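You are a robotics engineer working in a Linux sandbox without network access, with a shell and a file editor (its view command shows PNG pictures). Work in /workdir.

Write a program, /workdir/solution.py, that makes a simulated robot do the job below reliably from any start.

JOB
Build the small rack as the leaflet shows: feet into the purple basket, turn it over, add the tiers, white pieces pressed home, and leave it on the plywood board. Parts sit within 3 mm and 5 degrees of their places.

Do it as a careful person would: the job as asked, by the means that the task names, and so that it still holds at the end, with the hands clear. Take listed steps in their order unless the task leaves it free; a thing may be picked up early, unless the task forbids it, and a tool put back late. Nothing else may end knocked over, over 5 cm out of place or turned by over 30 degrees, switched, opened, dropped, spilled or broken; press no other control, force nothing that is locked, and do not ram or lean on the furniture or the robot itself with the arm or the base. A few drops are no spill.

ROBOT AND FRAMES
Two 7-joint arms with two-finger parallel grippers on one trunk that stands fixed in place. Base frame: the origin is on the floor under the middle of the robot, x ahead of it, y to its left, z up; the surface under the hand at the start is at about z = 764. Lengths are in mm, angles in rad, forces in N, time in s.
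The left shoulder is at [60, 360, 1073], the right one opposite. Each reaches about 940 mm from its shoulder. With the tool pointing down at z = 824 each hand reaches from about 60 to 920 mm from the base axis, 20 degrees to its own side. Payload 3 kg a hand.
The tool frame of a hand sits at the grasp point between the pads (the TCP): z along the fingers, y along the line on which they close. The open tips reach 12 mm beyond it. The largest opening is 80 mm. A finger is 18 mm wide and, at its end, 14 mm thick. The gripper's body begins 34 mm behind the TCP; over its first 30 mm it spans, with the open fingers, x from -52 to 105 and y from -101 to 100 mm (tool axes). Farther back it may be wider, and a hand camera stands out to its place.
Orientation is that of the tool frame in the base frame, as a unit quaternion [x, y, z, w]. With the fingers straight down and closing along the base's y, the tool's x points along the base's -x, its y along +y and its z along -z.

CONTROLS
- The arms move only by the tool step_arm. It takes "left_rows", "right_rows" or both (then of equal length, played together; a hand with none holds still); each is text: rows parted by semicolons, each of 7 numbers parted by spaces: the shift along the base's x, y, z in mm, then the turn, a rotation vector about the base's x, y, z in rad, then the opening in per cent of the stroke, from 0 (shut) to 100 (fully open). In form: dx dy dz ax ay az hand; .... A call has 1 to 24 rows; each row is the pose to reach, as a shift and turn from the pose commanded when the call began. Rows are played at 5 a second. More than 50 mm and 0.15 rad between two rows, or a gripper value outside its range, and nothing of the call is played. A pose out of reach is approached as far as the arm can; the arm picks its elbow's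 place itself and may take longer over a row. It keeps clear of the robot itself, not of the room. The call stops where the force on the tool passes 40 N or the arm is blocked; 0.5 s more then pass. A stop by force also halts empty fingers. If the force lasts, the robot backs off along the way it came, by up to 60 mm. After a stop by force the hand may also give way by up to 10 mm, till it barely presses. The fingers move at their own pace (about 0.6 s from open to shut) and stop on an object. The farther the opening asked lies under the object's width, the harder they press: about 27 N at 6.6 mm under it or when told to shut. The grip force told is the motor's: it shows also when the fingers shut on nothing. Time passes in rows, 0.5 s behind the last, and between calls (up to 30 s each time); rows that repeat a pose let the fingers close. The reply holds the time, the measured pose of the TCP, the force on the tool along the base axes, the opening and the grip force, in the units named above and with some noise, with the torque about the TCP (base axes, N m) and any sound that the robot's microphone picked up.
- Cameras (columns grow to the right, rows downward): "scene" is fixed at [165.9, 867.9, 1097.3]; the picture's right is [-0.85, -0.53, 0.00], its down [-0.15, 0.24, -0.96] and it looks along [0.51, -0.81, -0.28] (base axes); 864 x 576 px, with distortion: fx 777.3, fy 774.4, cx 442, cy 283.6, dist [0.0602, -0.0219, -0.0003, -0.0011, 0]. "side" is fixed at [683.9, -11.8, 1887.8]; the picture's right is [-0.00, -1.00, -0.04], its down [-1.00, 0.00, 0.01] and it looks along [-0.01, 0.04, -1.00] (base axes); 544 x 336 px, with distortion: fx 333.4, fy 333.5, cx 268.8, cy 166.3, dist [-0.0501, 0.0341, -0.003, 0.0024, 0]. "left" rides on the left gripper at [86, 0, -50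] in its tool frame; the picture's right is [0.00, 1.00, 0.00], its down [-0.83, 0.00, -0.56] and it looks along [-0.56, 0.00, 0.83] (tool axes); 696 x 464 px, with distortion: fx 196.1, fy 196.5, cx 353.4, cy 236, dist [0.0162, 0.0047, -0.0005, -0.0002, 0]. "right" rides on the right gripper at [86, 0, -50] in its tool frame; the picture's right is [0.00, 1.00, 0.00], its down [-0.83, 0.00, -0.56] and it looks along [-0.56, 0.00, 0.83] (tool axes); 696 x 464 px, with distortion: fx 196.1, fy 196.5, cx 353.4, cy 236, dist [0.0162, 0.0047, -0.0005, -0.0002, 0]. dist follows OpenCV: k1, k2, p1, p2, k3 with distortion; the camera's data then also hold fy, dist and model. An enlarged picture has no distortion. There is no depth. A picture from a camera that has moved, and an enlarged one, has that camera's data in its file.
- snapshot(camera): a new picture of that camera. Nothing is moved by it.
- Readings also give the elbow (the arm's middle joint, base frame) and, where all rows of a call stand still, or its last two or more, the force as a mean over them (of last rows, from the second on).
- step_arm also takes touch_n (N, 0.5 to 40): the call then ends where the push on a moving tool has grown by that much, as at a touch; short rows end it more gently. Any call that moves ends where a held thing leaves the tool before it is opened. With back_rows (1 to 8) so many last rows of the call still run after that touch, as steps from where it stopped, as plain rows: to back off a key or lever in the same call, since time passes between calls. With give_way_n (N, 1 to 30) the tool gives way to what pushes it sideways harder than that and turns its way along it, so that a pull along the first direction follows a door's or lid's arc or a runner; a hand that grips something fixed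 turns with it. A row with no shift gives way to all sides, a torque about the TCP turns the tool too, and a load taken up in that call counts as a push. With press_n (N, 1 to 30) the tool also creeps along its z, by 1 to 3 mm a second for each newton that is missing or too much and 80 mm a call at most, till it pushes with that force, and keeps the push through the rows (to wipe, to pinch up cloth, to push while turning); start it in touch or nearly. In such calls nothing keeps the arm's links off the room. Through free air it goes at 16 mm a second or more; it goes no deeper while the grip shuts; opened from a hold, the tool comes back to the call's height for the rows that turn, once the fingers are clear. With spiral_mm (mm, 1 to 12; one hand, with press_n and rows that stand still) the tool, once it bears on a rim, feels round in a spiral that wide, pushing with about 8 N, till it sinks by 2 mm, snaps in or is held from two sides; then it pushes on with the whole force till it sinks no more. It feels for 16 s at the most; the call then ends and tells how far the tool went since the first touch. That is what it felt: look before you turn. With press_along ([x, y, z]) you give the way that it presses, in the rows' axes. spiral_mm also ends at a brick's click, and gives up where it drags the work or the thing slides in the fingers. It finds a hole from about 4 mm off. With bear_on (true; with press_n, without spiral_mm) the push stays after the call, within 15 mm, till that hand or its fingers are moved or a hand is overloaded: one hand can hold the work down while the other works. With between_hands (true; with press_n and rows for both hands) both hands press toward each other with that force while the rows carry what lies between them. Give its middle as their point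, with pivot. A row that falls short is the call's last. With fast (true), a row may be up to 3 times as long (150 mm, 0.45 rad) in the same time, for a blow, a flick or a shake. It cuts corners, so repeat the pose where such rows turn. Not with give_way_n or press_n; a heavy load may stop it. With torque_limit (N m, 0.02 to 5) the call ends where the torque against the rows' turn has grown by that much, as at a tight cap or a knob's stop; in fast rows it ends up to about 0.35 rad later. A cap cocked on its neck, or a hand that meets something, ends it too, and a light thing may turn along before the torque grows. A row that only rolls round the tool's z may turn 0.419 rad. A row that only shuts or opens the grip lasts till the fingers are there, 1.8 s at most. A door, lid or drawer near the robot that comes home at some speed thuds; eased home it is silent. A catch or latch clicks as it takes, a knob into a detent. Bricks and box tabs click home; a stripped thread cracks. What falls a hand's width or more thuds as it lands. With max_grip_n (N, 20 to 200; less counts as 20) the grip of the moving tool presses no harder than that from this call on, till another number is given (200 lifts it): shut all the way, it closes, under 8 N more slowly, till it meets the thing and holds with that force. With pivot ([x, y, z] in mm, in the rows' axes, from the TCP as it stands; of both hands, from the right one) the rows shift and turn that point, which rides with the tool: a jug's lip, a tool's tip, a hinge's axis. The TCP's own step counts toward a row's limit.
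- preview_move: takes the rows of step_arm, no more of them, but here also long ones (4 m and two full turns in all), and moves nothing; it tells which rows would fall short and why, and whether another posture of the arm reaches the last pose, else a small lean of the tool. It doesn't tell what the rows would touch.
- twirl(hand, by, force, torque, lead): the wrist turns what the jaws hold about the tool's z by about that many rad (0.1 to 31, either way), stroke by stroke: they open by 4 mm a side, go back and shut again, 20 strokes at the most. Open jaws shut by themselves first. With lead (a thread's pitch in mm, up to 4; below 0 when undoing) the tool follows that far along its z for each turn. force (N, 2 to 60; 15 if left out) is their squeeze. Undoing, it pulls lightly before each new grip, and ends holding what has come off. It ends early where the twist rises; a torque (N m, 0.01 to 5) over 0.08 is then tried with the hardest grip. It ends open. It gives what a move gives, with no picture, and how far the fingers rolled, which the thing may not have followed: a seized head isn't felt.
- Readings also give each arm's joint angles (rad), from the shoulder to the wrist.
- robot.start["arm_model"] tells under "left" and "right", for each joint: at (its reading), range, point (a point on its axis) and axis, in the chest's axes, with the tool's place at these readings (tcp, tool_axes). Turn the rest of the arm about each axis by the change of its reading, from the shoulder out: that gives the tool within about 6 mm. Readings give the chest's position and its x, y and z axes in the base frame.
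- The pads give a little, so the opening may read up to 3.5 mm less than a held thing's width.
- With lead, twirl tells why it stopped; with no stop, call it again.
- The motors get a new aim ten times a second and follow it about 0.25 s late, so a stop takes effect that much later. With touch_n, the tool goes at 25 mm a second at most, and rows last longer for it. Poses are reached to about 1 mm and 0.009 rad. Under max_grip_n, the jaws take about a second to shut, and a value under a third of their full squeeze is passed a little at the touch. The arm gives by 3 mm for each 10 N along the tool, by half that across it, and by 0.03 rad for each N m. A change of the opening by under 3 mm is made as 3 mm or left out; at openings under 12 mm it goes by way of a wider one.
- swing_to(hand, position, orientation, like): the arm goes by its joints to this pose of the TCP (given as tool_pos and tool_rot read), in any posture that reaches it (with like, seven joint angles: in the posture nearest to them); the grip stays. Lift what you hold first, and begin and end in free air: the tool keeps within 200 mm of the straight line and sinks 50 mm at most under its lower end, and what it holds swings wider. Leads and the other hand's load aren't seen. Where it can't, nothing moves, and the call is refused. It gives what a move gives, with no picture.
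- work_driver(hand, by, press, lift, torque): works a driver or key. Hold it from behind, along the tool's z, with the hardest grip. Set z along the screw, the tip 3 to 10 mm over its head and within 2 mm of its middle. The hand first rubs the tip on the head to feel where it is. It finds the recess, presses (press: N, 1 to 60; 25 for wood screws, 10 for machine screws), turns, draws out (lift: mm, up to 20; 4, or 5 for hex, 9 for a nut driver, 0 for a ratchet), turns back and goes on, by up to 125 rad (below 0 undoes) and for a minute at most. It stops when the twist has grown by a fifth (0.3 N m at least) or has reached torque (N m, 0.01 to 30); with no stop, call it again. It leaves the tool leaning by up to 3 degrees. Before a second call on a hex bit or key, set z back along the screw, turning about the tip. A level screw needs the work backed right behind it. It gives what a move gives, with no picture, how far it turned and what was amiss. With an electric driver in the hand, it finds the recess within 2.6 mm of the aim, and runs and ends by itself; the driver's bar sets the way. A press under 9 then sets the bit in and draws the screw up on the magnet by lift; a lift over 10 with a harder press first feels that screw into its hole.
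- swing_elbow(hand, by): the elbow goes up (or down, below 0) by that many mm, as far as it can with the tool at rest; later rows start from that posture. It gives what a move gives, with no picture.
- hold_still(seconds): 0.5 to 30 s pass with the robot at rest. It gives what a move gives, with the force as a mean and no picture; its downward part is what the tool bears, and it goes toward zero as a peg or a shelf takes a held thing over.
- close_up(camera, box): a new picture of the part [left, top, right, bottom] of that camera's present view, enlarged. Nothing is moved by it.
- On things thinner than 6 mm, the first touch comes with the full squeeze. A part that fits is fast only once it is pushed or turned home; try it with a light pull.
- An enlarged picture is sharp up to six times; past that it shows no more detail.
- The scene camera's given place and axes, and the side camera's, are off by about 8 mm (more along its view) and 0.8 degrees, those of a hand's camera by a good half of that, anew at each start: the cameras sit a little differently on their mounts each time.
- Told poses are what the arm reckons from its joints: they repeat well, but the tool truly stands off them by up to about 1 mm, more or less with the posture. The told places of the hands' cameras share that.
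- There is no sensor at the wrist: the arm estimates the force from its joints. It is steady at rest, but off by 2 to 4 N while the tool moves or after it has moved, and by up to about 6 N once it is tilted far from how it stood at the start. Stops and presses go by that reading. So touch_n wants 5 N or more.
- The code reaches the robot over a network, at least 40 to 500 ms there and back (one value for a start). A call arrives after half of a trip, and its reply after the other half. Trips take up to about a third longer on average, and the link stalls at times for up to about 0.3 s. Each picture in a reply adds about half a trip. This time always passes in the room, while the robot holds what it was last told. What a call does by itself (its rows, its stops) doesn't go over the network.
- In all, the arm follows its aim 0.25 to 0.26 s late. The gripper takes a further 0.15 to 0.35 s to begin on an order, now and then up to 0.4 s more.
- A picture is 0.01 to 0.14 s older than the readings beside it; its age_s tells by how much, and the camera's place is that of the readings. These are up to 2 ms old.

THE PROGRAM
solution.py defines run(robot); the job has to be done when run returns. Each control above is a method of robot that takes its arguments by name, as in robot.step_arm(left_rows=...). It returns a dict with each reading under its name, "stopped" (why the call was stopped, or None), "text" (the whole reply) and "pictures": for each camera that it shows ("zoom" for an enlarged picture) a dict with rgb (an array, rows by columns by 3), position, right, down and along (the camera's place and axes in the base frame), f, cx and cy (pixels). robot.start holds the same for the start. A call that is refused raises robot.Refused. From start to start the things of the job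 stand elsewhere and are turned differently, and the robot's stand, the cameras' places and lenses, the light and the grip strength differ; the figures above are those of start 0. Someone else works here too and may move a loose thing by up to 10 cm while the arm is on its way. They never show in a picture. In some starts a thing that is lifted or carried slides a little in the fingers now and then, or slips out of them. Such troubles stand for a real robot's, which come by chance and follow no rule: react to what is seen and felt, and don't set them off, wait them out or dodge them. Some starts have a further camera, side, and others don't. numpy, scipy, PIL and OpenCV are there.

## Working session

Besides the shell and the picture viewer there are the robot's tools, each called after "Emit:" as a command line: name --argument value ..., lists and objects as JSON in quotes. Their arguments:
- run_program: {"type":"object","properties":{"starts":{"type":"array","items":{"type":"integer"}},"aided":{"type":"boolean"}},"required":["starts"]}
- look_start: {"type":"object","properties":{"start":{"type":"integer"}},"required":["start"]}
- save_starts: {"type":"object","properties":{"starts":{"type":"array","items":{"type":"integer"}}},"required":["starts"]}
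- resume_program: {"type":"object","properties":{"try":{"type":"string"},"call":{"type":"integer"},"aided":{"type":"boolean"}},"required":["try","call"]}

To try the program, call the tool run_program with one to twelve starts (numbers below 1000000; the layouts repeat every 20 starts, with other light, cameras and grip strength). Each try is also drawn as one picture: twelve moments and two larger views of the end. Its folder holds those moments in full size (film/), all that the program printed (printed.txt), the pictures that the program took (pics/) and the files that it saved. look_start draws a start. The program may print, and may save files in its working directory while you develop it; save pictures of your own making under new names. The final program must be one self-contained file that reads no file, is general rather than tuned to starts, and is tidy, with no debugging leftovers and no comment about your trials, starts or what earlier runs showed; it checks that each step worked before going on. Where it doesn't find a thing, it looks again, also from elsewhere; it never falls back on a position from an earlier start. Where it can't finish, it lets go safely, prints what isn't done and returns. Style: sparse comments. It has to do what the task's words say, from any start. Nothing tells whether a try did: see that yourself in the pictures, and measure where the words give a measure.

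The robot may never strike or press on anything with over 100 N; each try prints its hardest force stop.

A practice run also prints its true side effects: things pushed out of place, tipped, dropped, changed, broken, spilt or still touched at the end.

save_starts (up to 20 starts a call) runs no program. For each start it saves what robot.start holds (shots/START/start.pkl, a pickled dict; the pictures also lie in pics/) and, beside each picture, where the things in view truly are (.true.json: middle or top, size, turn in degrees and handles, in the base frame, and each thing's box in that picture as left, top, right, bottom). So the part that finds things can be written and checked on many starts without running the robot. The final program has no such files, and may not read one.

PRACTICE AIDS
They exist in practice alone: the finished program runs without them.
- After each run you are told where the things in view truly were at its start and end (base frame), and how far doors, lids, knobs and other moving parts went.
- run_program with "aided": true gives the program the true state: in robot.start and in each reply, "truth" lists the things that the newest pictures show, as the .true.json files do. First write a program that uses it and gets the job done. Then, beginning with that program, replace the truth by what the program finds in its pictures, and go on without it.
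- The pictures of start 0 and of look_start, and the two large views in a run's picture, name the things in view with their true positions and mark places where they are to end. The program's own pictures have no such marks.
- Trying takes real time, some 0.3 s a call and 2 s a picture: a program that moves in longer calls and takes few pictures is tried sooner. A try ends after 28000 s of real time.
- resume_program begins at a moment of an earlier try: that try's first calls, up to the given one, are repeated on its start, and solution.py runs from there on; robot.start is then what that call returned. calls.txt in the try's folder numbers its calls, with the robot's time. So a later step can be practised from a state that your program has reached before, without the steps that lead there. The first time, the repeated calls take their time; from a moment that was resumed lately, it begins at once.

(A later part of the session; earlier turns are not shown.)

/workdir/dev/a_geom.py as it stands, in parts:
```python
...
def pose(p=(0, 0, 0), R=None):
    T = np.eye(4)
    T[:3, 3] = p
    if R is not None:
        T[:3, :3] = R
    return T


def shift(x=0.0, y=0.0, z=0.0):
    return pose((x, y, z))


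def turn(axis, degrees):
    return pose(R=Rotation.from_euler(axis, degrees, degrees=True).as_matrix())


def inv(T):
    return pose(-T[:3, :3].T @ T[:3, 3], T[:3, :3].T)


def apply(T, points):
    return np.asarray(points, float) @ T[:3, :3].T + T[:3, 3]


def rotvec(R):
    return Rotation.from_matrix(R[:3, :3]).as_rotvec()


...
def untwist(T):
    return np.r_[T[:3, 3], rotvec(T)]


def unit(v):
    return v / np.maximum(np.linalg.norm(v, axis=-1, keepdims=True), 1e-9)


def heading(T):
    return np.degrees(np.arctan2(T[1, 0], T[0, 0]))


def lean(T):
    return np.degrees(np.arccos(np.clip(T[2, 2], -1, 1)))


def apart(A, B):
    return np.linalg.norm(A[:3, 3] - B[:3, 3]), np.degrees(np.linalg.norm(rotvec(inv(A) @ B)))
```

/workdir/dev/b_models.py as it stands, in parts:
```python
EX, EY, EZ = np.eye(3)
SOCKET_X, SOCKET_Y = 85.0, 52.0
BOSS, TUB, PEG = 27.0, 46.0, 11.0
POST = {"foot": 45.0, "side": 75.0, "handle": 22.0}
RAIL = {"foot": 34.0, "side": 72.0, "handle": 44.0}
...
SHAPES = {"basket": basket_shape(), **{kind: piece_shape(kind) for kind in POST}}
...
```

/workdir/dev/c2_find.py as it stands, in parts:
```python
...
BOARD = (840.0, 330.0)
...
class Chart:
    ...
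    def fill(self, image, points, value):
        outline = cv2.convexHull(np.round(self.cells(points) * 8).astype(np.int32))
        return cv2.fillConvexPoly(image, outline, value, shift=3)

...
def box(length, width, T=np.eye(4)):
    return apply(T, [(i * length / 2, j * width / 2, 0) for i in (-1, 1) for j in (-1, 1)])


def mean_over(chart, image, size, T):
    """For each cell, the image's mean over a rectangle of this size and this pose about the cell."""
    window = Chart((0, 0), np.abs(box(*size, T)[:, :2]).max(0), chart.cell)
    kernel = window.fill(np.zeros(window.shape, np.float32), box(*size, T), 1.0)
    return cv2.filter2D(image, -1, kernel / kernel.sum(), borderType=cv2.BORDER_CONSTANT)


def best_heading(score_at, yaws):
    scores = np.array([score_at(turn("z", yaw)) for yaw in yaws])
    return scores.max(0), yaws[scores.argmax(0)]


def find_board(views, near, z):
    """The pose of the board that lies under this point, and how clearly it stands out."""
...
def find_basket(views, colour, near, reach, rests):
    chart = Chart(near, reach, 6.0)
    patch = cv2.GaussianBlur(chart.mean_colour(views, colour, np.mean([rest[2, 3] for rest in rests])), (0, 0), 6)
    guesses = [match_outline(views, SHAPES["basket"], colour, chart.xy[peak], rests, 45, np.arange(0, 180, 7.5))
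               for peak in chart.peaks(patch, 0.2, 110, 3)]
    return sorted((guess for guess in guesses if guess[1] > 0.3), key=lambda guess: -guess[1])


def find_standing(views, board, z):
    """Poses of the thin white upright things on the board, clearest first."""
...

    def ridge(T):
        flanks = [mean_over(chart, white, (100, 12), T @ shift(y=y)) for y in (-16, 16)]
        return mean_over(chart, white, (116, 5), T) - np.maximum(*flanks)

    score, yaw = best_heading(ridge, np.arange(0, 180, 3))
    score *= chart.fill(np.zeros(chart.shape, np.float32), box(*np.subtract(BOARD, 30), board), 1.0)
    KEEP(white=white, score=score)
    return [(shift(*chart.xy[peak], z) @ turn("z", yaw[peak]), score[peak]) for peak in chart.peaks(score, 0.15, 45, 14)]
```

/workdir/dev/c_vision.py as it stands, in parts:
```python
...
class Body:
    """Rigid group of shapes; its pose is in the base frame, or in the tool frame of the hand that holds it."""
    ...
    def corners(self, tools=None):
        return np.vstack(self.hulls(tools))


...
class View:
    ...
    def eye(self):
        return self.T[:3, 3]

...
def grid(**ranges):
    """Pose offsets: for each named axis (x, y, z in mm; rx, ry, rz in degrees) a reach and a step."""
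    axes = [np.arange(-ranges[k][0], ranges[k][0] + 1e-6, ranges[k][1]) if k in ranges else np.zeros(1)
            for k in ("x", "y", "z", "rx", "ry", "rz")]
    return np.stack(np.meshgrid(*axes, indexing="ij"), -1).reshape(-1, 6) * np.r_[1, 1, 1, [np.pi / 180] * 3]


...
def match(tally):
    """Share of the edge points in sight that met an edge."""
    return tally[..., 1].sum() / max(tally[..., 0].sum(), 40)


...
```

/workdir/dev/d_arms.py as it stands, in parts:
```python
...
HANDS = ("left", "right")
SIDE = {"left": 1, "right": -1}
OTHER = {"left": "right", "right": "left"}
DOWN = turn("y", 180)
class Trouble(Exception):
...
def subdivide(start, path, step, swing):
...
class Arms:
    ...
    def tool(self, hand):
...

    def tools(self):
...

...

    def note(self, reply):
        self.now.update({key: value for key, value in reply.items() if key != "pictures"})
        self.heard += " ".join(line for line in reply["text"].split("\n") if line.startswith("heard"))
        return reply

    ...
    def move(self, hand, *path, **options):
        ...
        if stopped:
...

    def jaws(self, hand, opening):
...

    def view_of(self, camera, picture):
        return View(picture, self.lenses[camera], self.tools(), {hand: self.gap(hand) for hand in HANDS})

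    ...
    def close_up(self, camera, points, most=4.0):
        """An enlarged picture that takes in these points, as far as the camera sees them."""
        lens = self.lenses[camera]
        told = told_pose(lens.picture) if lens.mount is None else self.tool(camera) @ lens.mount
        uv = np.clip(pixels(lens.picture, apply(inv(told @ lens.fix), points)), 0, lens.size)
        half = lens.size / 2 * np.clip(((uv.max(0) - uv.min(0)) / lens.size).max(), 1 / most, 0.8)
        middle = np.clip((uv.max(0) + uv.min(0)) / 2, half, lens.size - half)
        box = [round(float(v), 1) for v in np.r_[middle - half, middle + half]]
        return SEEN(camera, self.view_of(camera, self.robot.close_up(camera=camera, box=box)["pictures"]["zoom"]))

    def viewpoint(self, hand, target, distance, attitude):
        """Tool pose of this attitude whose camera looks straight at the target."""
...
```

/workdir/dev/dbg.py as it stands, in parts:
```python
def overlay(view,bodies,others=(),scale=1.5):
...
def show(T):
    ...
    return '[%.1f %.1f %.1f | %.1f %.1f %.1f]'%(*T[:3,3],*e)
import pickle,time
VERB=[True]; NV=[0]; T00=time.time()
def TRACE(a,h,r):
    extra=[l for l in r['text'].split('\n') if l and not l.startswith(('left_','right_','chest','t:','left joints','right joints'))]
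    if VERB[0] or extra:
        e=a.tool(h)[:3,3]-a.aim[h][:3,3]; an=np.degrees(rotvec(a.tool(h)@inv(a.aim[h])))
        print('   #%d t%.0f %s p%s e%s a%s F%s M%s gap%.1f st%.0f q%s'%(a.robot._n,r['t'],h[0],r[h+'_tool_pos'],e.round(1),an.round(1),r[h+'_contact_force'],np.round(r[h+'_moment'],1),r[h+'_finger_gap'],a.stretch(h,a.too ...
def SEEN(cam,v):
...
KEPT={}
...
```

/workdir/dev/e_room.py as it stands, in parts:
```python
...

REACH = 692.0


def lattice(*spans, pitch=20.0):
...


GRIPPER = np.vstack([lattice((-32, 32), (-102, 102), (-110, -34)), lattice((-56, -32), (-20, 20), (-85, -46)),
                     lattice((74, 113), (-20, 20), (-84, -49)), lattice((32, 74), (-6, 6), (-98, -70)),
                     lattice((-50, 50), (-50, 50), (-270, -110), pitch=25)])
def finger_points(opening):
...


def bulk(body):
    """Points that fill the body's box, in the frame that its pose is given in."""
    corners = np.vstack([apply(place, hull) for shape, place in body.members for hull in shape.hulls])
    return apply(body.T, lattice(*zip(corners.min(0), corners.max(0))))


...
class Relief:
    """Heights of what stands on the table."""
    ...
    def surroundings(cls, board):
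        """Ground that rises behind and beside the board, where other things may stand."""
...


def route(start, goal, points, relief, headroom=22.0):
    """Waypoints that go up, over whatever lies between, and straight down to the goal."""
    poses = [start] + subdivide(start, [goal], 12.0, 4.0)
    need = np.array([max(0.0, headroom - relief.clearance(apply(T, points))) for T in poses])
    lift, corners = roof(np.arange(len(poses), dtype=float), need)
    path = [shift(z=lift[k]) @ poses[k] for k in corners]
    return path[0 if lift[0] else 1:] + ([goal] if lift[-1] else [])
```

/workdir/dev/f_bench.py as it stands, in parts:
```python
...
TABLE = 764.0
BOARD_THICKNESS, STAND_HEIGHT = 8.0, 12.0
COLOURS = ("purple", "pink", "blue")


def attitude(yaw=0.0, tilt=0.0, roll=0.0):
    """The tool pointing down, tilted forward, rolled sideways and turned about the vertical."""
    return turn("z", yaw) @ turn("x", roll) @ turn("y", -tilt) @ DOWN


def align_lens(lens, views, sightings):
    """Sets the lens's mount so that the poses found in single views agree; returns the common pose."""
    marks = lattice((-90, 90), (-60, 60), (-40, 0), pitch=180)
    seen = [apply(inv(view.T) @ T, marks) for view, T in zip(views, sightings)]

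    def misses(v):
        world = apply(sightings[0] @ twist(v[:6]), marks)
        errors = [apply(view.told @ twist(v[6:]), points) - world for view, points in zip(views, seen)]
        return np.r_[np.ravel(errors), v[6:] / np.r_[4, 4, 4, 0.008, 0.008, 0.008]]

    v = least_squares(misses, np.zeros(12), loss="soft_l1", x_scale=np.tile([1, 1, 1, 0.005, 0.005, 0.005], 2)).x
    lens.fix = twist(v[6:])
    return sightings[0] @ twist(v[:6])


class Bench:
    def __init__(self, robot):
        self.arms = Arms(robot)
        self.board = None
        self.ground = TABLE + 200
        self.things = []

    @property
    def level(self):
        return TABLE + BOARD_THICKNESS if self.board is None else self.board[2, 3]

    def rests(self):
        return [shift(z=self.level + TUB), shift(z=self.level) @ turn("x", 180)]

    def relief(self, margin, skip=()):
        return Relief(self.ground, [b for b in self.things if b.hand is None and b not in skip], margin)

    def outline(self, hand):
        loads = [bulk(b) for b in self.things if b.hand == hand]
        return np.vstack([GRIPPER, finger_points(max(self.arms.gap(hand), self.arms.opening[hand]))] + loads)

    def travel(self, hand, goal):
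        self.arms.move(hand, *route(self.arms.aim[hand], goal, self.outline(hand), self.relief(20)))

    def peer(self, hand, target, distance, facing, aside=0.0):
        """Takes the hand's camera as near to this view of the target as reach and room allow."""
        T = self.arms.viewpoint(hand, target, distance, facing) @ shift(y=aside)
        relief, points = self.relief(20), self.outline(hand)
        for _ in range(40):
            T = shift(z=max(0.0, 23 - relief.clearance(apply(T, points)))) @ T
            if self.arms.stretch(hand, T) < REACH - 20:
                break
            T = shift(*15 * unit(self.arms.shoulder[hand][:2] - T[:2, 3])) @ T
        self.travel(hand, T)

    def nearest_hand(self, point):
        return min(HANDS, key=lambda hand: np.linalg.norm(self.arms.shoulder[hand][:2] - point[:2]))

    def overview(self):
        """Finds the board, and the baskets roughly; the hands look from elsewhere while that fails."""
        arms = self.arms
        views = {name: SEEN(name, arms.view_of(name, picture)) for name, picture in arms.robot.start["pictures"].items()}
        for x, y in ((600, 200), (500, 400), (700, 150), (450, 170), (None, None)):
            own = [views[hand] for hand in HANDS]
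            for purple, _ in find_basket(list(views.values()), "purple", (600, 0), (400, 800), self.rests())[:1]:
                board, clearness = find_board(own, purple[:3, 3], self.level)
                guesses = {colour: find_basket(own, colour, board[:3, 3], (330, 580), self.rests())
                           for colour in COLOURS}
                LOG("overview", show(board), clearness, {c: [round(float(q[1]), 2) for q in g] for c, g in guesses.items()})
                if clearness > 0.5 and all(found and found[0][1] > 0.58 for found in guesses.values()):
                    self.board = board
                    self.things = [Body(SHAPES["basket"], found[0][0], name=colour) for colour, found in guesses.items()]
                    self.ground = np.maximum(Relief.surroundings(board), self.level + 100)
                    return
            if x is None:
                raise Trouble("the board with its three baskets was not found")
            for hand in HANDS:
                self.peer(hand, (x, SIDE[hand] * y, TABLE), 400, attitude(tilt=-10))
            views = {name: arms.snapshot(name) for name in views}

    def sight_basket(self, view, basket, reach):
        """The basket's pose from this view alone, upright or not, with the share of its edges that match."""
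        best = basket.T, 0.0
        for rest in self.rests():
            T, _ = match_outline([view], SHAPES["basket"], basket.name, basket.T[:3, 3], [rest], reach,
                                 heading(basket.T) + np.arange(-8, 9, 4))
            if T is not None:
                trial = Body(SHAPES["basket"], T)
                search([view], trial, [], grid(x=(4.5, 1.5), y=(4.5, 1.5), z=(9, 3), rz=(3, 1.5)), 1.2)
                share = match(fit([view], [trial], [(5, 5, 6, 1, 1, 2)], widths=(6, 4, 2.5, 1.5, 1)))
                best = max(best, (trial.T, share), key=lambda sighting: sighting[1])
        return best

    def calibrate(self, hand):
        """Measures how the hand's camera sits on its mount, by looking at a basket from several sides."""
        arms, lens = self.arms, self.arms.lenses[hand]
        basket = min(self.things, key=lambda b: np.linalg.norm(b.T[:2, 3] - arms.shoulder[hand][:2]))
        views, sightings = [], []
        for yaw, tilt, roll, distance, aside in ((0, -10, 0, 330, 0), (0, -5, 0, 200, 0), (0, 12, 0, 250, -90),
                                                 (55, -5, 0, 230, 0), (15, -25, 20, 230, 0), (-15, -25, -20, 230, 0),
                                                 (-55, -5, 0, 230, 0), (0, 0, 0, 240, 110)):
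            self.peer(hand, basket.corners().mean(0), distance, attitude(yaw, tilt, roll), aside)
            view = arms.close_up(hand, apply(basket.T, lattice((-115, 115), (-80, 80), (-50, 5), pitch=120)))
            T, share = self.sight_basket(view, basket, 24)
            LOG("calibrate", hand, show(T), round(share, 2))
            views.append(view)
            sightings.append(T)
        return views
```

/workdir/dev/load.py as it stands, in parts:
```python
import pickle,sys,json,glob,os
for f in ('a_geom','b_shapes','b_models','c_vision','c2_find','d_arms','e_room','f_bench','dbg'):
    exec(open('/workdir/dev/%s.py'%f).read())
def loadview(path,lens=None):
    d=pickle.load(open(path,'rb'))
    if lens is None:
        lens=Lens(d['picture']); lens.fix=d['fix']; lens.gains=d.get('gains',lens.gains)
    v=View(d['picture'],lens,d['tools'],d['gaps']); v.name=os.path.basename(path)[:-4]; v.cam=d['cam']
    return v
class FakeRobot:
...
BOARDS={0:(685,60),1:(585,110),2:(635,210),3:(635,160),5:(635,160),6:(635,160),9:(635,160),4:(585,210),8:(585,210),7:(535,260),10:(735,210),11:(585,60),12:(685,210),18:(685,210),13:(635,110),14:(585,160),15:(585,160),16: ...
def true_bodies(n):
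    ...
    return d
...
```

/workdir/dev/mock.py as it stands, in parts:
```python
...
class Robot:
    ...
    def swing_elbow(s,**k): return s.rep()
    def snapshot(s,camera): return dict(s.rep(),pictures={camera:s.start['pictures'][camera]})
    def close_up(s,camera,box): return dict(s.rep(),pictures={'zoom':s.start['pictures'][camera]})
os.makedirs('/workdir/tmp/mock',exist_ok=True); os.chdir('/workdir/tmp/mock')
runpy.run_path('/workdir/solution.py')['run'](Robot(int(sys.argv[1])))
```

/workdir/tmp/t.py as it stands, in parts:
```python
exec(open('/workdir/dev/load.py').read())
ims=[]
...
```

```bash
cd /workdir; python - <<'E'
p='/workdir/dev/c2_find.py'; s=open(p).read()
a=s.index('    def ridge(T):')
s=s[:a]+'''    def ridge(T):
        flanks = [mean_over(chart, white, (100, 12), T @ shift(y=y)) for y in (-16, 16)]
        ends = [mean_over(chart, white, (12, 5), T @ shift(x=x)) for x in (-70, 70)]
        return mean_over(chart, white, (116, 5), T) - np.maximum(*flanks) - 0.1 * sum(ends)

    score, yaw = best_heading(ridge, np.arange(0, 180, 3))
    score *= chart.fill(np.zeros(chart.shape, np.float32), box(*np.subtract(BOARD, 30), board), 1.0)
    poses = []
    while score.max() > 0.15 and len(poses) < 14:
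        peak = np.unravel_index(score.argmax(), chart.shape)
        poses.append(shift(*chart.xy[peak], z) @ turn("z", yaw[peak]))
        chart.fill(score, box(220, 36, poses[-1]), 0.0)
    return poses
'''
open(p,'w').write(s)

p='/workdir/dev/e_room.py'; s=open(p).read()
s=s.replace("REACH = 692.0\n","REACH = 703.0\n")
s=s.replace('''def route(start, goal, points, relief, headroom=22.0):
    """Waypoints that go up, over whatever lies between, and straight down to the goal."""
    poses = [start] + subdivide(start, [goal], 12.0, 4.0)
    need = np.array([max(0.0, headroom - relief.clearance(apply(T, points))) for T in poses])''','''def route(start, goal, clearance):
    """Waypoints that go up, over whatever lies between, and straight down to the goal."""
    poses = [start] + subdivide(start, [goal], 12.0, 4.0)
    need = np.array([max(0.0, HEADROOM - clearance(T)) for T in poses])''').replace("REACH = 703.0\n","REACH, HEADROOM = 703.0, 20.0\n")
s=s.replace('''def bulk(body):''','''def forearm_points(shoulder, T):
    """Points around the wrist and forearm for this tool pose, with the elbow up."""
    hub = T[:3, 3] - 207 * T[:3, 2]
    back = shoulder - hub
    wrist = hub + 88 * unit(back - (back @ T[:3, 2]) * T[:3, 2])
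    span = min(np.linalg.norm(shoulder - wrist), 718.0)
    along = unit(shoulder - wrist)
    ahead = (span ** 2 + 393 ** 2 - 326 ** 2) / (2 * span)
    elbow = wrist + ahead * along + np.sqrt(max(393 ** 2 - ahead ** 2, 0)) * unit(EZ - along[2] * along)
    return (np.linspace(wrist, elbow, 8)[:, None] + 65 * unit(lattice(*[(-1, 1)] * 3, pitch=1))).reshape(-1, 3)


def bulk(body):''')
open(p,'w').write(s)

p='/workdir/dev/d_arms.py'; s=open(p).read()
s=s.replace('''    def note(self, reply):''','''    def twist_of_wrist(self, hand, T):
        """How far, in degrees, a tool that points down is turned from facing away from the shoulder."""
        away = T[:2, 3] - self.shoulder[hand][:2]
        return (heading(T) - np.degrees(np.arctan2(away[1], away[0]))) % 360 - 180

    def note(self, reply):''')
s=s.replace('''    def view_of(self''','''    def raise_elbow(self, hand):
        self.note(self.robot.swing_elbow(hand=hand, by=200))
        self.aim[hand] = self.tool(hand)

    def view_of(self''')
s=s.replace('''        half = lens.size / 2 * np.clip(((uv.max(0) - uv.min(0)) / lens.size).max(), 1 / most, 0.8)
''','''        part = 1.15 * ((uv.max(0) - uv.min(0)) / lens.size).max()
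        if part > 0.9:
            return self.snapshot(camera)
        half = lens.size / 2 * max(part, 1 / most)
''')
open(p,'w').write(s)

p='/workdir/dev/f_bench.py'; s=open(p).read()
a=s.index('class Bench:')
s=s[:a]+'''class Bench:
    """What stands on the board, and how the hands get about and look at it."""

    def __init__(self, robot):
        self.arms = Arms(robot)
        self.board = None
        self.ground = TABLE + 200
        self.things = []

    @property
    def level(self):
        return TABLE + BOARD_THICKNESS if self.board is None else self.board[2, 3]

    def named(self, name):
        return [thing for thing in self.things if thing.name == name]

    def load(self, hand):
        return next((thing for thing in self.things if thing.hand == hand), None)

    def rests(self):
        return [shift(z=self.level + TUB), shift(z=self.level) @ turn("x", 180)]

    def relief(self, margin, skip=()):
        return Relief(self.ground, [b for b in self.things if b.hand is None and b not in skip], margin)

    def clearance(self, hand, relief, points=None):
        """Function that tells how high the arm and its load pass over the relief at a tool pose."""
        if points is None:
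            fingers = finger_points(max(self.arms.gap(hand), self.arms.opening[hand]))
            points = np.vstack([GRIPPER, fingers] + [bulk(b) for b in self.things if b.hand == hand])
        return lambda T: relief.clearance(np.vstack([apply(T, points), forearm_points(self.arms.shoulder[hand], T)]))

    def travel(self, hand, goal):
        self.arms.move(hand, *route(self.arms.aim[hand], goal, self.clearance(hand, self.relief(16))))

    def park(self, hand):
        spot = shift(380, 0.5 * self.board[1, 3] + SIDE[hand] * 450, self.level + 400) @ DOWN
        if apart(self.arms.aim[hand], spot)[0] > 10:
            self.travel(hand, spot)
            self.arms.raise_elbow(hand)

    def peer(self, hand, target, distance, facing, aside=0.0):
        """Takes the hand's camera as near to this view of the target as reach and room allow."""
        T = self.arms.viewpoint(hand, target, distance, facing) @ shift(y=aside)
        clearance = self.clearance(hand, self.relief(16))
        for _ in range(40):
            T = shift(z=max(0.0, HEADROOM + 1 - clearance(T))) @ T
            if self.arms.stretch(hand, T) < REACH - 30:
                break
            T = shift(*15 * unit(self.arms.shoulder[hand][:2] - T[:2, 3])) @ T
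        self.travel(hand, T)

    def look(self, hand, *bodies):
        return self.arms.close_up(hand, np.vstack([body.corners(self.arms.tools()) for body in bodies]))

    def overview(self):
        """Finds the board, and the baskets roughly; the hands look from elsewhere while that fails."""
        arms = self.arms
        views = {name: SEEN(name, arms.view_of(name, picture)) for name, picture in arms.robot.start["pictures"].items()}
        for spot in ((600, 200), (500, 400), (700, 150), (450, 170), None):
            own = [views[hand] for hand in HANDS]
            for purple, _ in find_basket(list(views.values()), "purple", (600, 0), (400, 800), self.rests())[:1]:
                board, clearness = find_board(own, purple[:3, 3], self.level)
                guesses = {colour: find_basket(own, colour, board[:3, 3], (330, 580), self.rests())
                           for colour in COLOURS}
                LOG("overview", show(board), clearness, {c: [round(float(q[1]), 2) for q in g] for c, g in guesses.items()})
                if clearness > 0.5 and all(found and found[0][1] > 0.58 for found in guesses.values()):
                    self.board = board
                    self.things = [Body(SHAPES["basket"], found[0][0], name=colour) for colour, found in guesses.items()]
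                    self.ground = np.maximum(Relief.surroundings(board), self.level + 100)
                    return
            if spot is None:
                raise Trouble("the board with its three baskets was not found")
            for hand in HANDS:
                self.peer(hand, (spot[0], SIDE[hand] * spot[1], TABLE), 400, attitude(tilt=-10))
            views = {name: arms.snapshot(name) for name in views}

    def spot_basket(self, views, basket, reach):
        """Finds a loose basket near its last place, upright or not; returns its match."""
        trials = [(0.0, basket.T)]
        for rest in self.rests():
            for T, _ in find_basket(views, basket.name, basket.T[:3, 3], reach, [rest])[:1]:
                trial = Body(basket.members, T)
                offsets = grid(x=(8, 2), y=(8, 2), z=(8, 4), rz=(4, 2))
                trials.append((locate(views, trial, [], offsets, (5, 5, 6, 1, 1, 2), 1.5), trial.T))
        share, basket.T = max(trials, key=lambda trial: trial[0])
        LOG("spot", basket.name, show(basket.T), [round(float(t[0]), 2) for t in trials])
        return share

    def calibrate(self, hand):
        """Measures how the hand's camera sits on its mount, by looking at a basket from several sides."""
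        lens = self.arms.lenses[hand]
        basket = min(self.things, key=lambda b: np.linalg.norm(b.T[:2, 3] - self.arms.shoulder[hand][:2]))
        views, sightings = [], []
        for yaw, tilt, roll, distance, aside in CALIBRATION_VIEWS * 3:
            self.peer(hand, basket.corners().mean(0), distance, attitude(yaw, tilt, roll), aside)
            view, trial = self.look(hand, basket), Body(basket.members, basket.T)
            share = locate([view], trial, [], grid(x=(12, 2), y=(12, 2), z=(9, 3), rz=(3, 1.5)), (5, 5, 6, 1, 1, 2), 1.5)
            LOG("calibrate", hand, show(trial.T), share)
            if share < 0.7:
                views, sightings = [], []
                self.spot_basket([self.arms.snapshot(hand)], basket, 150)
                continue
            views.append(view)
            sightings.append(trial.T)
            basket.T = sightings[0]
            if len(views) == len(CALIBRATION_VIEWS):
                basket.T = levelled(align_lens(lens, views, sightings))
                share = match(fit(views, [basket], [(5, 5, 5, 0.05, 0.05, 2)], lenses=[lens], widths=(2.5, 1.5, 1, 1)))
                LOG("calibrated", hand, show(basket.T), share, (untwist(lens.fix) * np.r_[1, 1, 1, 1e3, 1e3, 1e3]).round(1))
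                if share > 0.7:
                    return basket.corners()[:, 2].min()
                views, sightings = [], []
        raise Trouble("the %s camera could not be set right" % hand)

    def sweep(self, hand, yaw):
        """Pictures of this hand's half of the board."""
        spots = sorted(apply(self.board, [(x, 0, 0) for x in (-380, -240, -100, 100, 240, 380)]), key=lambda p: p[1])
        views = []
        for spot in spots[::-SIDE[hand]][:3]:
            self.peer(hand, spot, 330, attitude(yaw, -15))
            part = lattice((-170, 170), (-170, 170), (0, 100), pitch=400)
            views.append(self.arms.close_up(hand, apply(pose(spot, self.board[:3, :3]), part)))
        return views

    def spot_pieces(self, views):
        """Finds the white pieces that stand in the stands."""
        self.things = [thing for thing in self.things if thing.name not in POST or thing.hand]
        guesses = []
        for T in find_standing(views, self.board, self.level + STAND_HEIGHT):
            trials = [Body(SHAPES[kind], T, name=kind) for kind in POST]
            offsets = grid(x=(30, 2), y=(1.5, 1.5), rz=(3, 1.5))
            shares = [locate(views, trial, self.things, offsets, STANDING, 1.5, 2) for trial in trials]
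            LOG("piece", show(T), np.round(shares, 2))
            if max(shares) > 0.6:
                guesses.append(trials[np.argmax(shares)])
        for piece in guesses:
            share = match(fit(views, [piece], [STANDING], self.things + guesses))
            LOG("piece", piece.name, show(piece.T), share)
            if share > 0.7:
                self.things.append(piece)

    def survey(self):
        self.overview()
        views, levels = [], []
        for hand in HANDS:
            self.park(OTHER[hand])
            levels.append(self.calibrate(hand))
            views += self.sweep(hand, 0)
        self.board[2, 3] = np.mean(levels)
        for yaw in (25, -25, None):
            sure = all([self.spot_basket(views, self.named(colour)[0], 150) > 0.6 for colour in COLOURS])
            self.spot_pieces(views)
            if sure and all(len(self.named(kind)) == count for kind, count in PIECES.items()):
                break
            if yaw is None:
                raise Trouble("not all parts of the rack were found")
            views = []
            for hand in HANDS:
                self.park(OTHER[hand])
                views += self.sweep(hand, yaw)
        self.board = find_board(views, self.board[:3, 3], self.level)[0]
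        LOG("board", show(self.board))
        self.ground = Relief.surroundings(self.board)
        for kind in POST:
            for piece in self.named(kind):
                stand = np.zeros_like(self.ground)
                self.ground = np.maximum(self.ground, Relief.chart.fill(stand, box(150, 64, piece.T), piece.T[2, 3]))
'''
s=s.replace('''COLOURS = ("purple", "pink", "blue")
''','''COLOURS = ("purple", "pink", "blue")
PIECES = {"foot": 2, "side": 4, "handle": 2}
STANDING = (4, 3, 1.5, 1, 0.5, 2)
# yaw, tilt, roll, distance, sideways shift
CALIBRATION_VIEWS = [(0, -10, 0, 330, 0), (0, -5, 0, 200, 0), (0, 12, 0, 250, -90), (55, -5, 0, 230, 0),
                     (15, -25, 20, 230, 0), (-15, -25, -20, 230, 0), (-55, -5, 0, 230, 0), (0, 0, 0, 240, 110)]
''').replace('''def align_lens''','''def levelled(T):
    return pose(T[:3, 3]) @ turn("z", heading(T)) @ turn("x", 180 * (T[2, 2] < 0))


def align_lens''')
open(p,'w').write(s)
E
cat > dev/g_build.py <<'E'


# ---------------------------------------------------------------- building the rack

TIER = POST["side"] + BOSS
STANCE = BOSS + POST["foot"]
GRIP_DEPTH = {"foot": 0.0, "side": 3.5, "handle": 5.0}
HALF_TURN = turn("z", 180)
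IN_RAIL_GRIP, IN_WALL_GRIP, ON_BOARD = (4, 1, 4, 3, 5, 1), (3, 3, 3, 6, 3, 3), (4, 4, 1, 0.3, 0.3, 2)


def end_places(z, flipped=False):
    return [shift(end * SOCKET_X, 0, z) @ turn("x", 180 * flipped) @ turn("z", -90) for end in (1, -1)]


# What goes onto the purple basket, in the leaflet's order, and where in that basket's frame.
PLAN = ([("foot", place) for place in end_places(-BOSS, True)]
        + [("side", place) for place in end_places(0)] + [("pink", shift(z=TIER))]
        + [("side", place) for place in end_places(TIER)] + [("blue", shift(z=2 * TIER))]
        + [("handle", place) for place in end_places(2 * TIER)])


def grips(name):
    """Tool poses in the thing's frame, with how far each leans."""
    if name in POST:
        return [(shift(z=RAIL[name] - GRIP_DEPTH[name] + 0.1 * tilt) @ turn("z", yaw) @ attitude(tilt=tilt), tilt)
                for yaw in (0, 180) for tilt in (0, 7, 14, 21, 28)]
    return [(shift(0, wall * 55.5, -8) @ turn("x", -9 * wall) @ attitude(yaw), 0) for wall in (-1, 1) for yaw in (0, 180)]


class Builder(Bench):
    def __init__(self, robot):
        super().__init__(robot)
        self.rack = None
        self.todo = list(range(len(PLAN)))

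    def effort(self, hand, T, clearance, rise):
        """How awkward this tool pose is, with room to rise from it; infinite where it can't be taken."""
        stretch = max(self.arms.stretch(hand, shift(z=z) @ T) for z in (0, rise))
        twisted = self.arms.twist_of_wrist(hand, T)
        if stretch > REACH or not -150 < twisted < 108 or clearance(T) < 3:
            return np.inf
        return stretch / 20 + max(0.0, stretch - 660) ** 2 / 50 + (twisted / 30) ** 2

    def choose(self, things, targets, hands=HANDS, allowed=lambda hand, grip: True):
        """The easiest way to take one of the things to one of the targets: hand, thing and grip."""
        relief, options = self.relief(6), []
        for hand in hands:
            clearance = self.clearance(hand, relief, GRIPPER)
            for thing in things:
                for grip, tilt in self.holds(thing):
                    cost = self.effort(hand, thing.T @ grip, clearance, 110) + 0.6 * tilt
                    if targets and cost < np.inf:
                        cost += min(self.effort(hand, T @ half @ grip, clearance, 50)
                                    for T in targets for half in (np.eye(4), HALF_TURN))
                    if cost < np.inf and allowed(hand, grip):
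                        options.append((cost, hand, thing, grip))
        if not options:
            raise Trouble("no hand can get at the %s part" % things[0].name)
        return min(options, key=lambda option: option[0])[1:]

    def holds(self, thing):
        if thing is self.rack:
            return [(place @ shift(z=-1) @ grip, tilt) for _, place in thing.members[1:3] for grip, tilt in grips("foot")]
        return grips(thing.name)

    def confirm(self, view, thing):
        """Refines the pose of a thing that should stand where it was last seen."""
        before = thing.T
        spread = STANDING if thing.name in POST else ON_BOARD
        share = locate([view], thing, self.things, grid(x=(8, 1.3), y=(8, 1.3), rz=(4, 1.3)), spread)
        LOG("confirm", thing.name, show(thing.T), share, view.name)
        DRAW(view, [thing], self.things, thing.name)
        if share < 0.6:
            thing.T = before
            raise Trouble("the %s part is not where it was" % thing.name)

    def check_hold(self, hand):
        if self.arms.gap(hand) < 1.5:
            raise Trouble("the %s hand holds nothing" % hand)

    def confirm_held(self, view, thing):
        """Measures how the thing sits in the fingers."""
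        self.check_hold(thing.hand)
        before = thing.T
        if thing.name in POST:
            share = locate([view], thing, self.things, grid(x=(4, 1), y=(2, 1), z=(4, 2), rx=(3, 1.5), ry=(4, 2)), IN_RAIL_GRIP)
        else:
            share = locate([view], thing, self.things, grid(x=(3, 3), y=(4, 2), z=(8, 2), rx=(8, 2), ry=(4, 2)), IN_WALL_GRIP, 1.5)
        LOG("held", thing.name, show(inv(before) @ thing.T), share, view.name)
        DRAW(view, [thing], self.things, "held")
        if share < 0.55:
            thing.T = before
            raise Trouble("the %s part was not made out in the hand" % thing.name)

    def pick(self, hand, thing, grip):
        arms = self.arms
        LOG("PICK", hand, thing.name, show(thing.T @ grip @ DOWN), arms.stretch(hand, thing.T @ grip), arms.now["t"])
        self.park(OTHER[hand])
        arms.opening[hand] = 24 if thing is self.rack else 30 if thing.name in POST else 38
        self.travel(hand, thing.T @ grip @ shift(z=-42))
        self.confirm(self.look(hand, thing), thing)
        arms.move(hand, thing.T @ grip @ shift(z=-24), rest=0)
        arms.move(hand, thing.T @ grip, step=6, touch_n=10)
        arms.jaws(hand, 0)
        self.check_hold(hand)
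        LOG("gap", arms.gap(hand))
        thing.T, thing.hand = inv(arms.tool(hand)) @ thing.T, hand
        arms.move(hand, shift(z=16) @ arms.aim[hand], step=6)

    def let_go(self, hand, opening):
        arms, thing = self.arms, self.load(hand)
        if thing:
            thing.T, thing.hand = arms.tool(hand) @ thing.T, None
        arms.jaws(hand, opening)
        arms.move(hand, arms.aim[hand] @ shift(z=-42), step=15)

    def push(self, hand, home, limit):
        """Pushes down towards this tool pose till it snaps home or resists; returns the height that is left."""
        arms = self.arms
        arms.heard, idle = "", arms.force(hand)[2]
        arms.move(hand, shift(z=9) @ home, step=2.5, loaded=True)
        for _ in range(16):
            off, force = arms.tool(hand)[:3, 3] - home[:3, 3], arms.force(hand)[2] - idle
            LOG("  push", off.round(1), arms.force(hand).round(0), arms.heard)
            if force > (limit if off[2] < 8.5 else 10) or off[2] < -4 or ("snap" in arms.heard and off[2] < 1 and force > 12):
                break
            down = np.clip((limit + 1.5 - force) * 0.55, 1, 4)
            if arms.play({hand: [shift(*-0.8 * off[:2], -down) @ arms.aim[hand]]}, step=2, loaded=True):
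                break
        arms.play({hand: [arms.tool(hand)]}, step=8, loaded=True)
        return off[2]

    def seat(self, hand, thing, steps):
        """Sets the held thing into the place of one of these steps of the plan; returns that step."""
        arms, rack = self.arms, self.rack
        clearance = self.clearance(hand, self.relief(6), GRIPPER)
        options = [(step, PLAN[step][1] @ half) for step in steps for half in (np.eye(4), HALF_TURN)]
        step, place = min(options, key=lambda option: self.effort(hand, rack.T @ option[1] @ inv(thing.T), clearance, 50)
                          + apart(rack.T @ option[1] @ inv(thing.T), arms.aim[hand])[1] / 30)

        def home():
            return rack.T @ place @ inv(thing.T)

        LOG("SEAT", hand, step, show(home() @ DOWN), arms.stretch(hand, home()), arms.now["t"])
        self.travel(hand, shift(z=45) @ home())
        for height in (17, 14):
            view = self.look(hand, thing, Body(SHAPES["basket"], rack.T @ shift(z=max(place[2, 3] // TIER * TIER - 1, 0))))
            self.confirm_held(view, thing)
            self.confirm(view, rack)
            arms.move(hand, shift(z=height) @ home(), step=12)
        left = self.push(hand, home(), 32 if thing.name in POST else 10)
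        if left > 8:
            arms.move(hand, shift(z=30) @ arms.aim[hand], step=10)
            raise Trouble("the %s part did not go into its place" % thing.name)
        self.let_go(hand, 18 if thing.name in POST else 30)
        return step

    def misfit(self, view, part, place):
        """How the part sits off its place on the rack, as a pose in the part's frame."""
        rack = self.rack
        part.T = rack.T @ place
        share = locate([view], part, self.things, grid(z=(10, 2), ry=(4, 2), rx=(3, 3)), (2, 2, 4, 3, 3, 1))
        tally = fit([view], [part, rack], [(2, 2, 4, 3, 3, 1), ON_BOARD], self.things)
        LOG("misfit", part.name, show(inv(rack.T @ place) @ part.T), share, match(tally[0]), match(tally[1]), view.name)
        DRAW(view, [part, rack], self.things, "misfit")
        return inv(rack.T @ place) @ part.T

    def add_part(self):
        name = PLAN[self.todo[0]][0]
        steps = [step for step in self.todo[:2] if PLAN[step][0] == name]
        hand, part, grip = self.choose(self.named(name), [self.rack.T @ PLAN[step][1] for step in steps])
        self.pick(hand, part, grip)
        step = self.seat(hand, part, steps)
        place = PLAN[step][1]
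        self.misfit(self.look(hand, part, self.rack), part, place)
        self.things.remove(part)
        self.rack.members.append((part.members[0][0], place))
        self.todo.remove(step)

    def site(self):
        """A free spot on the board, handy for both arms, as the pose of the rack standing there."""
        relief, spots = self.relief(30, [self.rack]), []
        footprint = lattice((-62, 62), (-95, 95), (self.level + STAND_HEIGHT + 4,) * 2)
        for x, y, _ in apply(self.board, lattice((-BOARD[0] / 2, BOARD[0] / 2), (-BOARD[1] / 2, BOARD[1] / 2), (0, 0), pitch=10)):
            points = footprint + (x, y, 0)
            on_board = np.all(np.abs(apply(inv(self.board), points)[:, :2]) < np.array(BOARD) / 2 - 22)
            if on_board and relief.clearance(points) > 0:
                top = shift(x, y, self.level + 350) @ DOWN
                gap = min(np.linalg.norm(b.T[:2, 3] - (x, y)) for b in self.things if b is not self.rack)
                spots.append((max(self.arms.stretch(hand, top) for hand in HANDS) - 1.5 * min(gap, 230), x, y))
        if not spots:
            raise Trouble("there is no room on the board")
        return shift(*min(spots)[1:], self.level + STANCE) @ turn("z", 90)

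    def turn_over(self):
        """One hand lifts the basket by a foot and lets it hang; the other takes its rim and stands it up."""
        arms, rack, site = self.arms, self.rack, self.site()
        giver, _, grip = self.choose([rack], [], ["left"], lambda hand, grip: inv(grip)[1, 3] * SIDE[hand] > 0)
        taker = OTHER[giver]
        self.pick(giver, rack, grip)
        arms.move(giver, shift(z=110) @ arms.aim[giver])
        foot_end = np.sign(grip[0, 3])
        hanging = pose((site[0, 3] - 20, site[1, 3] - SIDE[giver] * 50, self.level + 265),
                       np.array([foot_end * EZ, -SIDE[giver] * foot_end * EX, -SIDE[giver] * EY]).T)
        LOG("hang", np.linalg.det(hanging), show(hanging @ grip @ DOWN), show(site))
        self.travel(giver, hanging @ grip)
        rim = min((G for G, _ in grips("purple")), key=lambda G: (hanging @ G)[0, 3] - 50 * (hanging @ G)[2, 0])
        arms.opening[taker] = 40
        self.travel(taker, hanging @ rim @ shift(z=-130))
        self.confirm_held(self.look(taker, rack), rack)
        arms.move(taker, arms.tool(giver) @ rack.T @ rim @ shift(z=-40))
        self.confirm_held(self.look(taker, rack), rack)
        arms.move(taker, arms.tool(giver) @ rack.T @ rim, step=8, touch_n=10)
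        arms.jaws(taker, 0)
        self.check_hold(taker)
        arms.jaws(giver, 30)
        rack.T, rack.hand = inv(arms.tool(taker)) @ arms.tool(giver) @ rack.T, taker
        arms.move(giver, arms.aim[giver] @ shift(z=-90))
        self.park(giver)
        site = min((site, site @ HALF_TURN), key=lambda T: apart(T @ inv(rack.T), arms.aim[taker])[1])
        self.travel(taker, shift(z=50) @ site @ inv(rack.T))
        self.confirm_held(self.look(taker, rack), rack)
        arms.move(taker, shift(z=8) @ site @ inv(rack.T), step=20)
        LOG("set down", arms.play({taker: [shift(z=-5) @ site @ inv(rack.T)]}, step=2, touch_n=5), show(arms.tool(taker) @ rack.T))
        self.let_go(taker, 30)
        rack.T = site
        self.confirm(self.look(taker, rack), rack)

    def build(self):
        self.survey()
        self.rack = self.named("purple")[0]
        while self.todo:
            if PLAN[self.todo[0]][0] != "foot" and self.rack.T[2, 2] < 0:
                self.turn_over()
            self.add_part()
        for hand in HANDS:
            self.park(hand)


def run(robot):
    builder = Builder(robot)
    STATE(builder)
    builder.build()
    print("done", builder.arms.now["t"], time.time() - T00)
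E
python - <<'E'
p='/workdir/dev/dbg.py'; s=open(p).read()
a=s.index('import pickle,time')
s=s[:a]+'''import pickle,time,os
NV=[0]; T00=time.time(); LOGF=[]; KEPT={}; BUILDER=[]
def LOG(*a):
    if not LOGF: LOGF.append(open('log.txt','w',buffering=1))
    print(*[round(float(x),2) if isinstance(x,(float,np.floating)) else x for x in a],file=LOGF[0])
def TRACE(a,h,r):
    extra=[l for l in r['text'].split('\\n') if l and not l.startswith(('left_','right_','chest','t:','left joints','right joints'))]
    e=a.tool(h)[:3,3]-a.aim[h][:3,3]; an=np.degrees(rotvec(a.tool(h)@inv(a.aim[h])))
    LOG('      #%d t%.0f %s p%s e%s a%s F%s gap%.1f st%.0f q%s'%(a.robot._n-1,r['t'],h[0],np.round(r[h+'_tool_pos']),e.round(1),an.round(1),np.round(r[h+'_contact_force']),r[h+'_finger_gap'],a.stretch(h,a.tool(h)),np.round(r[h+'_joint angles'],1)),'EXTRA %s'%extra if extra else '')
def SEEN(cam,v):
    NV[0]+=1; v.name='v%03d_%s'%(NV[0],cam)
    things=[(b.name,b.T,b.hand,[([k for k in SHAPES if SHAPES[k] is s][0],p) for s,p in b.members]) for b in BUILDER[0].things] if BUILDER else []
    pickle.dump(dict(picture=v.picture,tools=v.tools,gaps=v.gaps,cam=cam,fix=v.lens.fix,gains=v.lens.gains,things=things),open(v.name+'.pkl','wb'))
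    return v
def DRAW(v,bodies,others=(),tag=''):
    cv2.imwrite(v.name+'_'+tag+'.jpg',overlay(v,bodies,others,1.25))
def KEEP(**k): KEPT.update(k)
def STATE(b): BUILDER[:]=[b]
np.set_printoptions(suppress=True,linewidth=200)
'''
open(p,'w').write(s)
p='/workdir/dev/load.py'; s=open(p).read()
s=s.replace("'f_bench','dbg'","'f_bench','g_build','dbg'").replace("v.cam=d['cam']","v.cam=d['cam']\n    v.things=[Body([(SHAPES[k],p) for k,p in m],T,h,n) for n,T,h,m in d.get('things',[])]")
open(p,'w').write(s)
E
cat > mk.sh <<'E'
cd /workdir/dev; cat a_geom.py b_shapes.py b_models.py c_vision.py c2_find.py d_arms.py e_room.py f_bench.py g_build.py dbg.py $1 > ../solution.py; python -m py_compile ../solution.py
E
sh mk.sh
cat > dev/dry.py <<'E'
# kinematic dry run: perception is replaced by the true layout
exec(open('/workdir/dev/load.py').read())
exec(open('/workdir/dev/mock.py').read().split("os.makedirs")[0])
os.makedirs('/workdir/tmp/mock',exist_ok=True); os.chdir('/workdir/tmp/mock')
def DRAW(*a): pass
def SEEN(c,v): v.name=''; return v
def locate(*a,**k): return 1.0
def fit(v,b,*a,**k): return np.ones((len(b),len(v),2))*100
WORST=[0]; PICKS=[]
_play=Arms.play
def play(s,paths,**k):
    for h,p in paths.items():
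        WORST[0]=max(WORST[0],max(s.stretch(h,T) for T in subdivide(s.aim[h],list(p),20,5)))
        s.robot.now[h+'_finger_gap']=max(5,s.opening[h])
    return _play(s,paths,**k)
Arms.play=play
Arms.close_up=lambda s,c,p: type('V',(),dict(name=''))()
_pick=Builder.pick
def pick(s,h,t,g):
    PICKS.append('%s%s%+d/%d'%(h[0].upper(),t.name[:2],t.T[1,3]-s.board[1,3],lean(t.T@g@DOWN))); _pick(s,h,t,g)
Builder.pick=pick
def survey(s):
    s.board=shift(*BOARDS[n],772)@turn('z',90); s.things=[]
    for k,b in true_bodies(n).items():
        b.name=b.name or k; s.things.append(b)
    s.ground=Relief.surroundings(s.board)
    for kind in POST:
        for piece in s.named(kind): s.ground=np.maximum(s.ground,Relief.chart.fill(np.zeros_like(s.ground),box(150,64,piece.T),piece.T[2,3]))
Builder.survey=survey
for n in map(int,sys.argv[1:]):
    WORST[0]=0; PICKS.clear(); b=Builder(Robot(n)); t=time.time()
    try: b.build()
    except Trouble as e: print('TROUBLE',e)
    print(n,BOARDS[n],'site',(b.rack.T[:2,3]-BOARDS[n]).round(),'worst %.0f'%WORST[0],' '.join(PICKS),'t%.0f'%(time.time()-t))
E
python dev/dry.py 0 1 2 3 4 7 10 11 12 13 14 16 17 2>&1 | tail -20
```

```text
0 (685, 60) site [-75. -40.] worst 670 Lfo+175/0 Rfo-175/0 Lpu+0/0 Lsi+295/0 Rsi-355/0 Lpi+275/8 Lsi+355/0 Rsi-295/0 Rbl-275/8 Lha+235/0 Rha-235/0 t1
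1 (585, 110) site [-75. -40.] worst 587 Lfo+175/0 Rfo-175/0 Lpu+0/0 Lsi+295/0 Rsi-355/0 Lpi+275/8 Lsi+355/0 Rsi-295/0 Rbl-275/8 Lha+235/0 Rha-235/0 t1
2 (635, 210) site [-75. -40.] worst 666 Lfo+175/0 Lfo-175/0 Lpu+0/0 Lsi+295/0 Lsi+355/0 Lpi+275/8 Rsi-355/0 Lsi-295/14 Lbl-275/8 Lha+235/0 Rha-235/0 t1
3 (635, 160) site [-75. -40.] worst 668 Lfo+175/0 Lfo-175/0 Lpu+0/0 Lsi+295/0 Lsi+355/0 Lpi+275/8 Rsi-355/0 Rsi-295/14 Rbl-275/8 Lha+235/0 Rha-235/0 t1
4 (585, 210) site [-75. -50.] worst 644 Lfo+175/0 Lfo-175/0 Lpu+0/0 Lsi+295/0 Lsi+355/0 Lpi+275/8 Lsi-295/7 Rsi-355/0 Lbl-275/8 Lha+235/0 Rha-235/0 t1
7 (535, 260) site [-75. -50.] worst 630 Lfo+175/0 Lfo-175/0 Lpu+0/0 Lsi+295/0 Lsi+355/0 Lpi+275/8 Lsi-295/0 Lsi-355/0 Lbl-275/8 Lha+235/0 Rha-235/0 t1
TROUBLE no hand can get at the side part
10 (735, 210) site [-75. -40.] worst 677 Lfo+175/7 Lfo-175/20 Lpu+0/0 Lsi+295/7 Lsi+355/14 Lpi+275/8 Rsi-355/14 t1
11 (585, 60) site [-75. -40.] worst 587 Lfo+175/0 Rfo-175/0 Lpu+0/0 Lsi+295/0 Rsi-355/0 Lpi+275/8 Lsi+355/0 Rsi-295/0 Rbl-275/8 Lha+235/0 Rha-235/0 t1
12 (685, 210) site [-75. -40.] worst 675 Lfo+175/0 Lfo-175/7 Lpu+0/0 Lsi+295/0 Lsi+355/0 Lpi+275/8 Rsi-355/0 Lsi-295/28 Lbl-275/8 Lha+235/0 Rha-235/14 t1
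13 (635, 110) site [-75. -40.] worst 632 Lfo+175/0 Rfo-175/0 Lpu+0/0 Lsi+295/0 Rsi-355/0 Lpi+275/8 Lsi+355/0 Rsi-295/0 Rbl-275/8 Lha+235/0 Rha-235/0 t1
14 (585, 160) site [-75. -40.] worst 658 Lfo+175/0 Lfo-175/0 Lpu+0/0 Lsi+295/0 Lsi+355/0 Lpi+275/8 Rsi-355/0 Lsi-295/14 Rbl-275/8 Lha+235/0 Rha-235/0 t1
16 (735, 110) site [-75. -40.] worst 667 Lfo+175/7 Rfo-175/20 Lpu+0/7 Lsi+295/7 Rsi-355/7 Lpi+275/8 Lsi+355/7 Rsi-295/7 Rbl-275/8 Lha+235/7 Rha-235/14 t1
17 (685, 160) site [-75. -40.] worst 657 Lfo+175/0 Lfo-175/20 Lpu+0/0 Lsi+295/0 Lsi+355/0 Lpi+275/8 Rsi-355/0 Rsi-295/28 Rbl-275/8 Lha+235/0 Rha-235/7 t1
```

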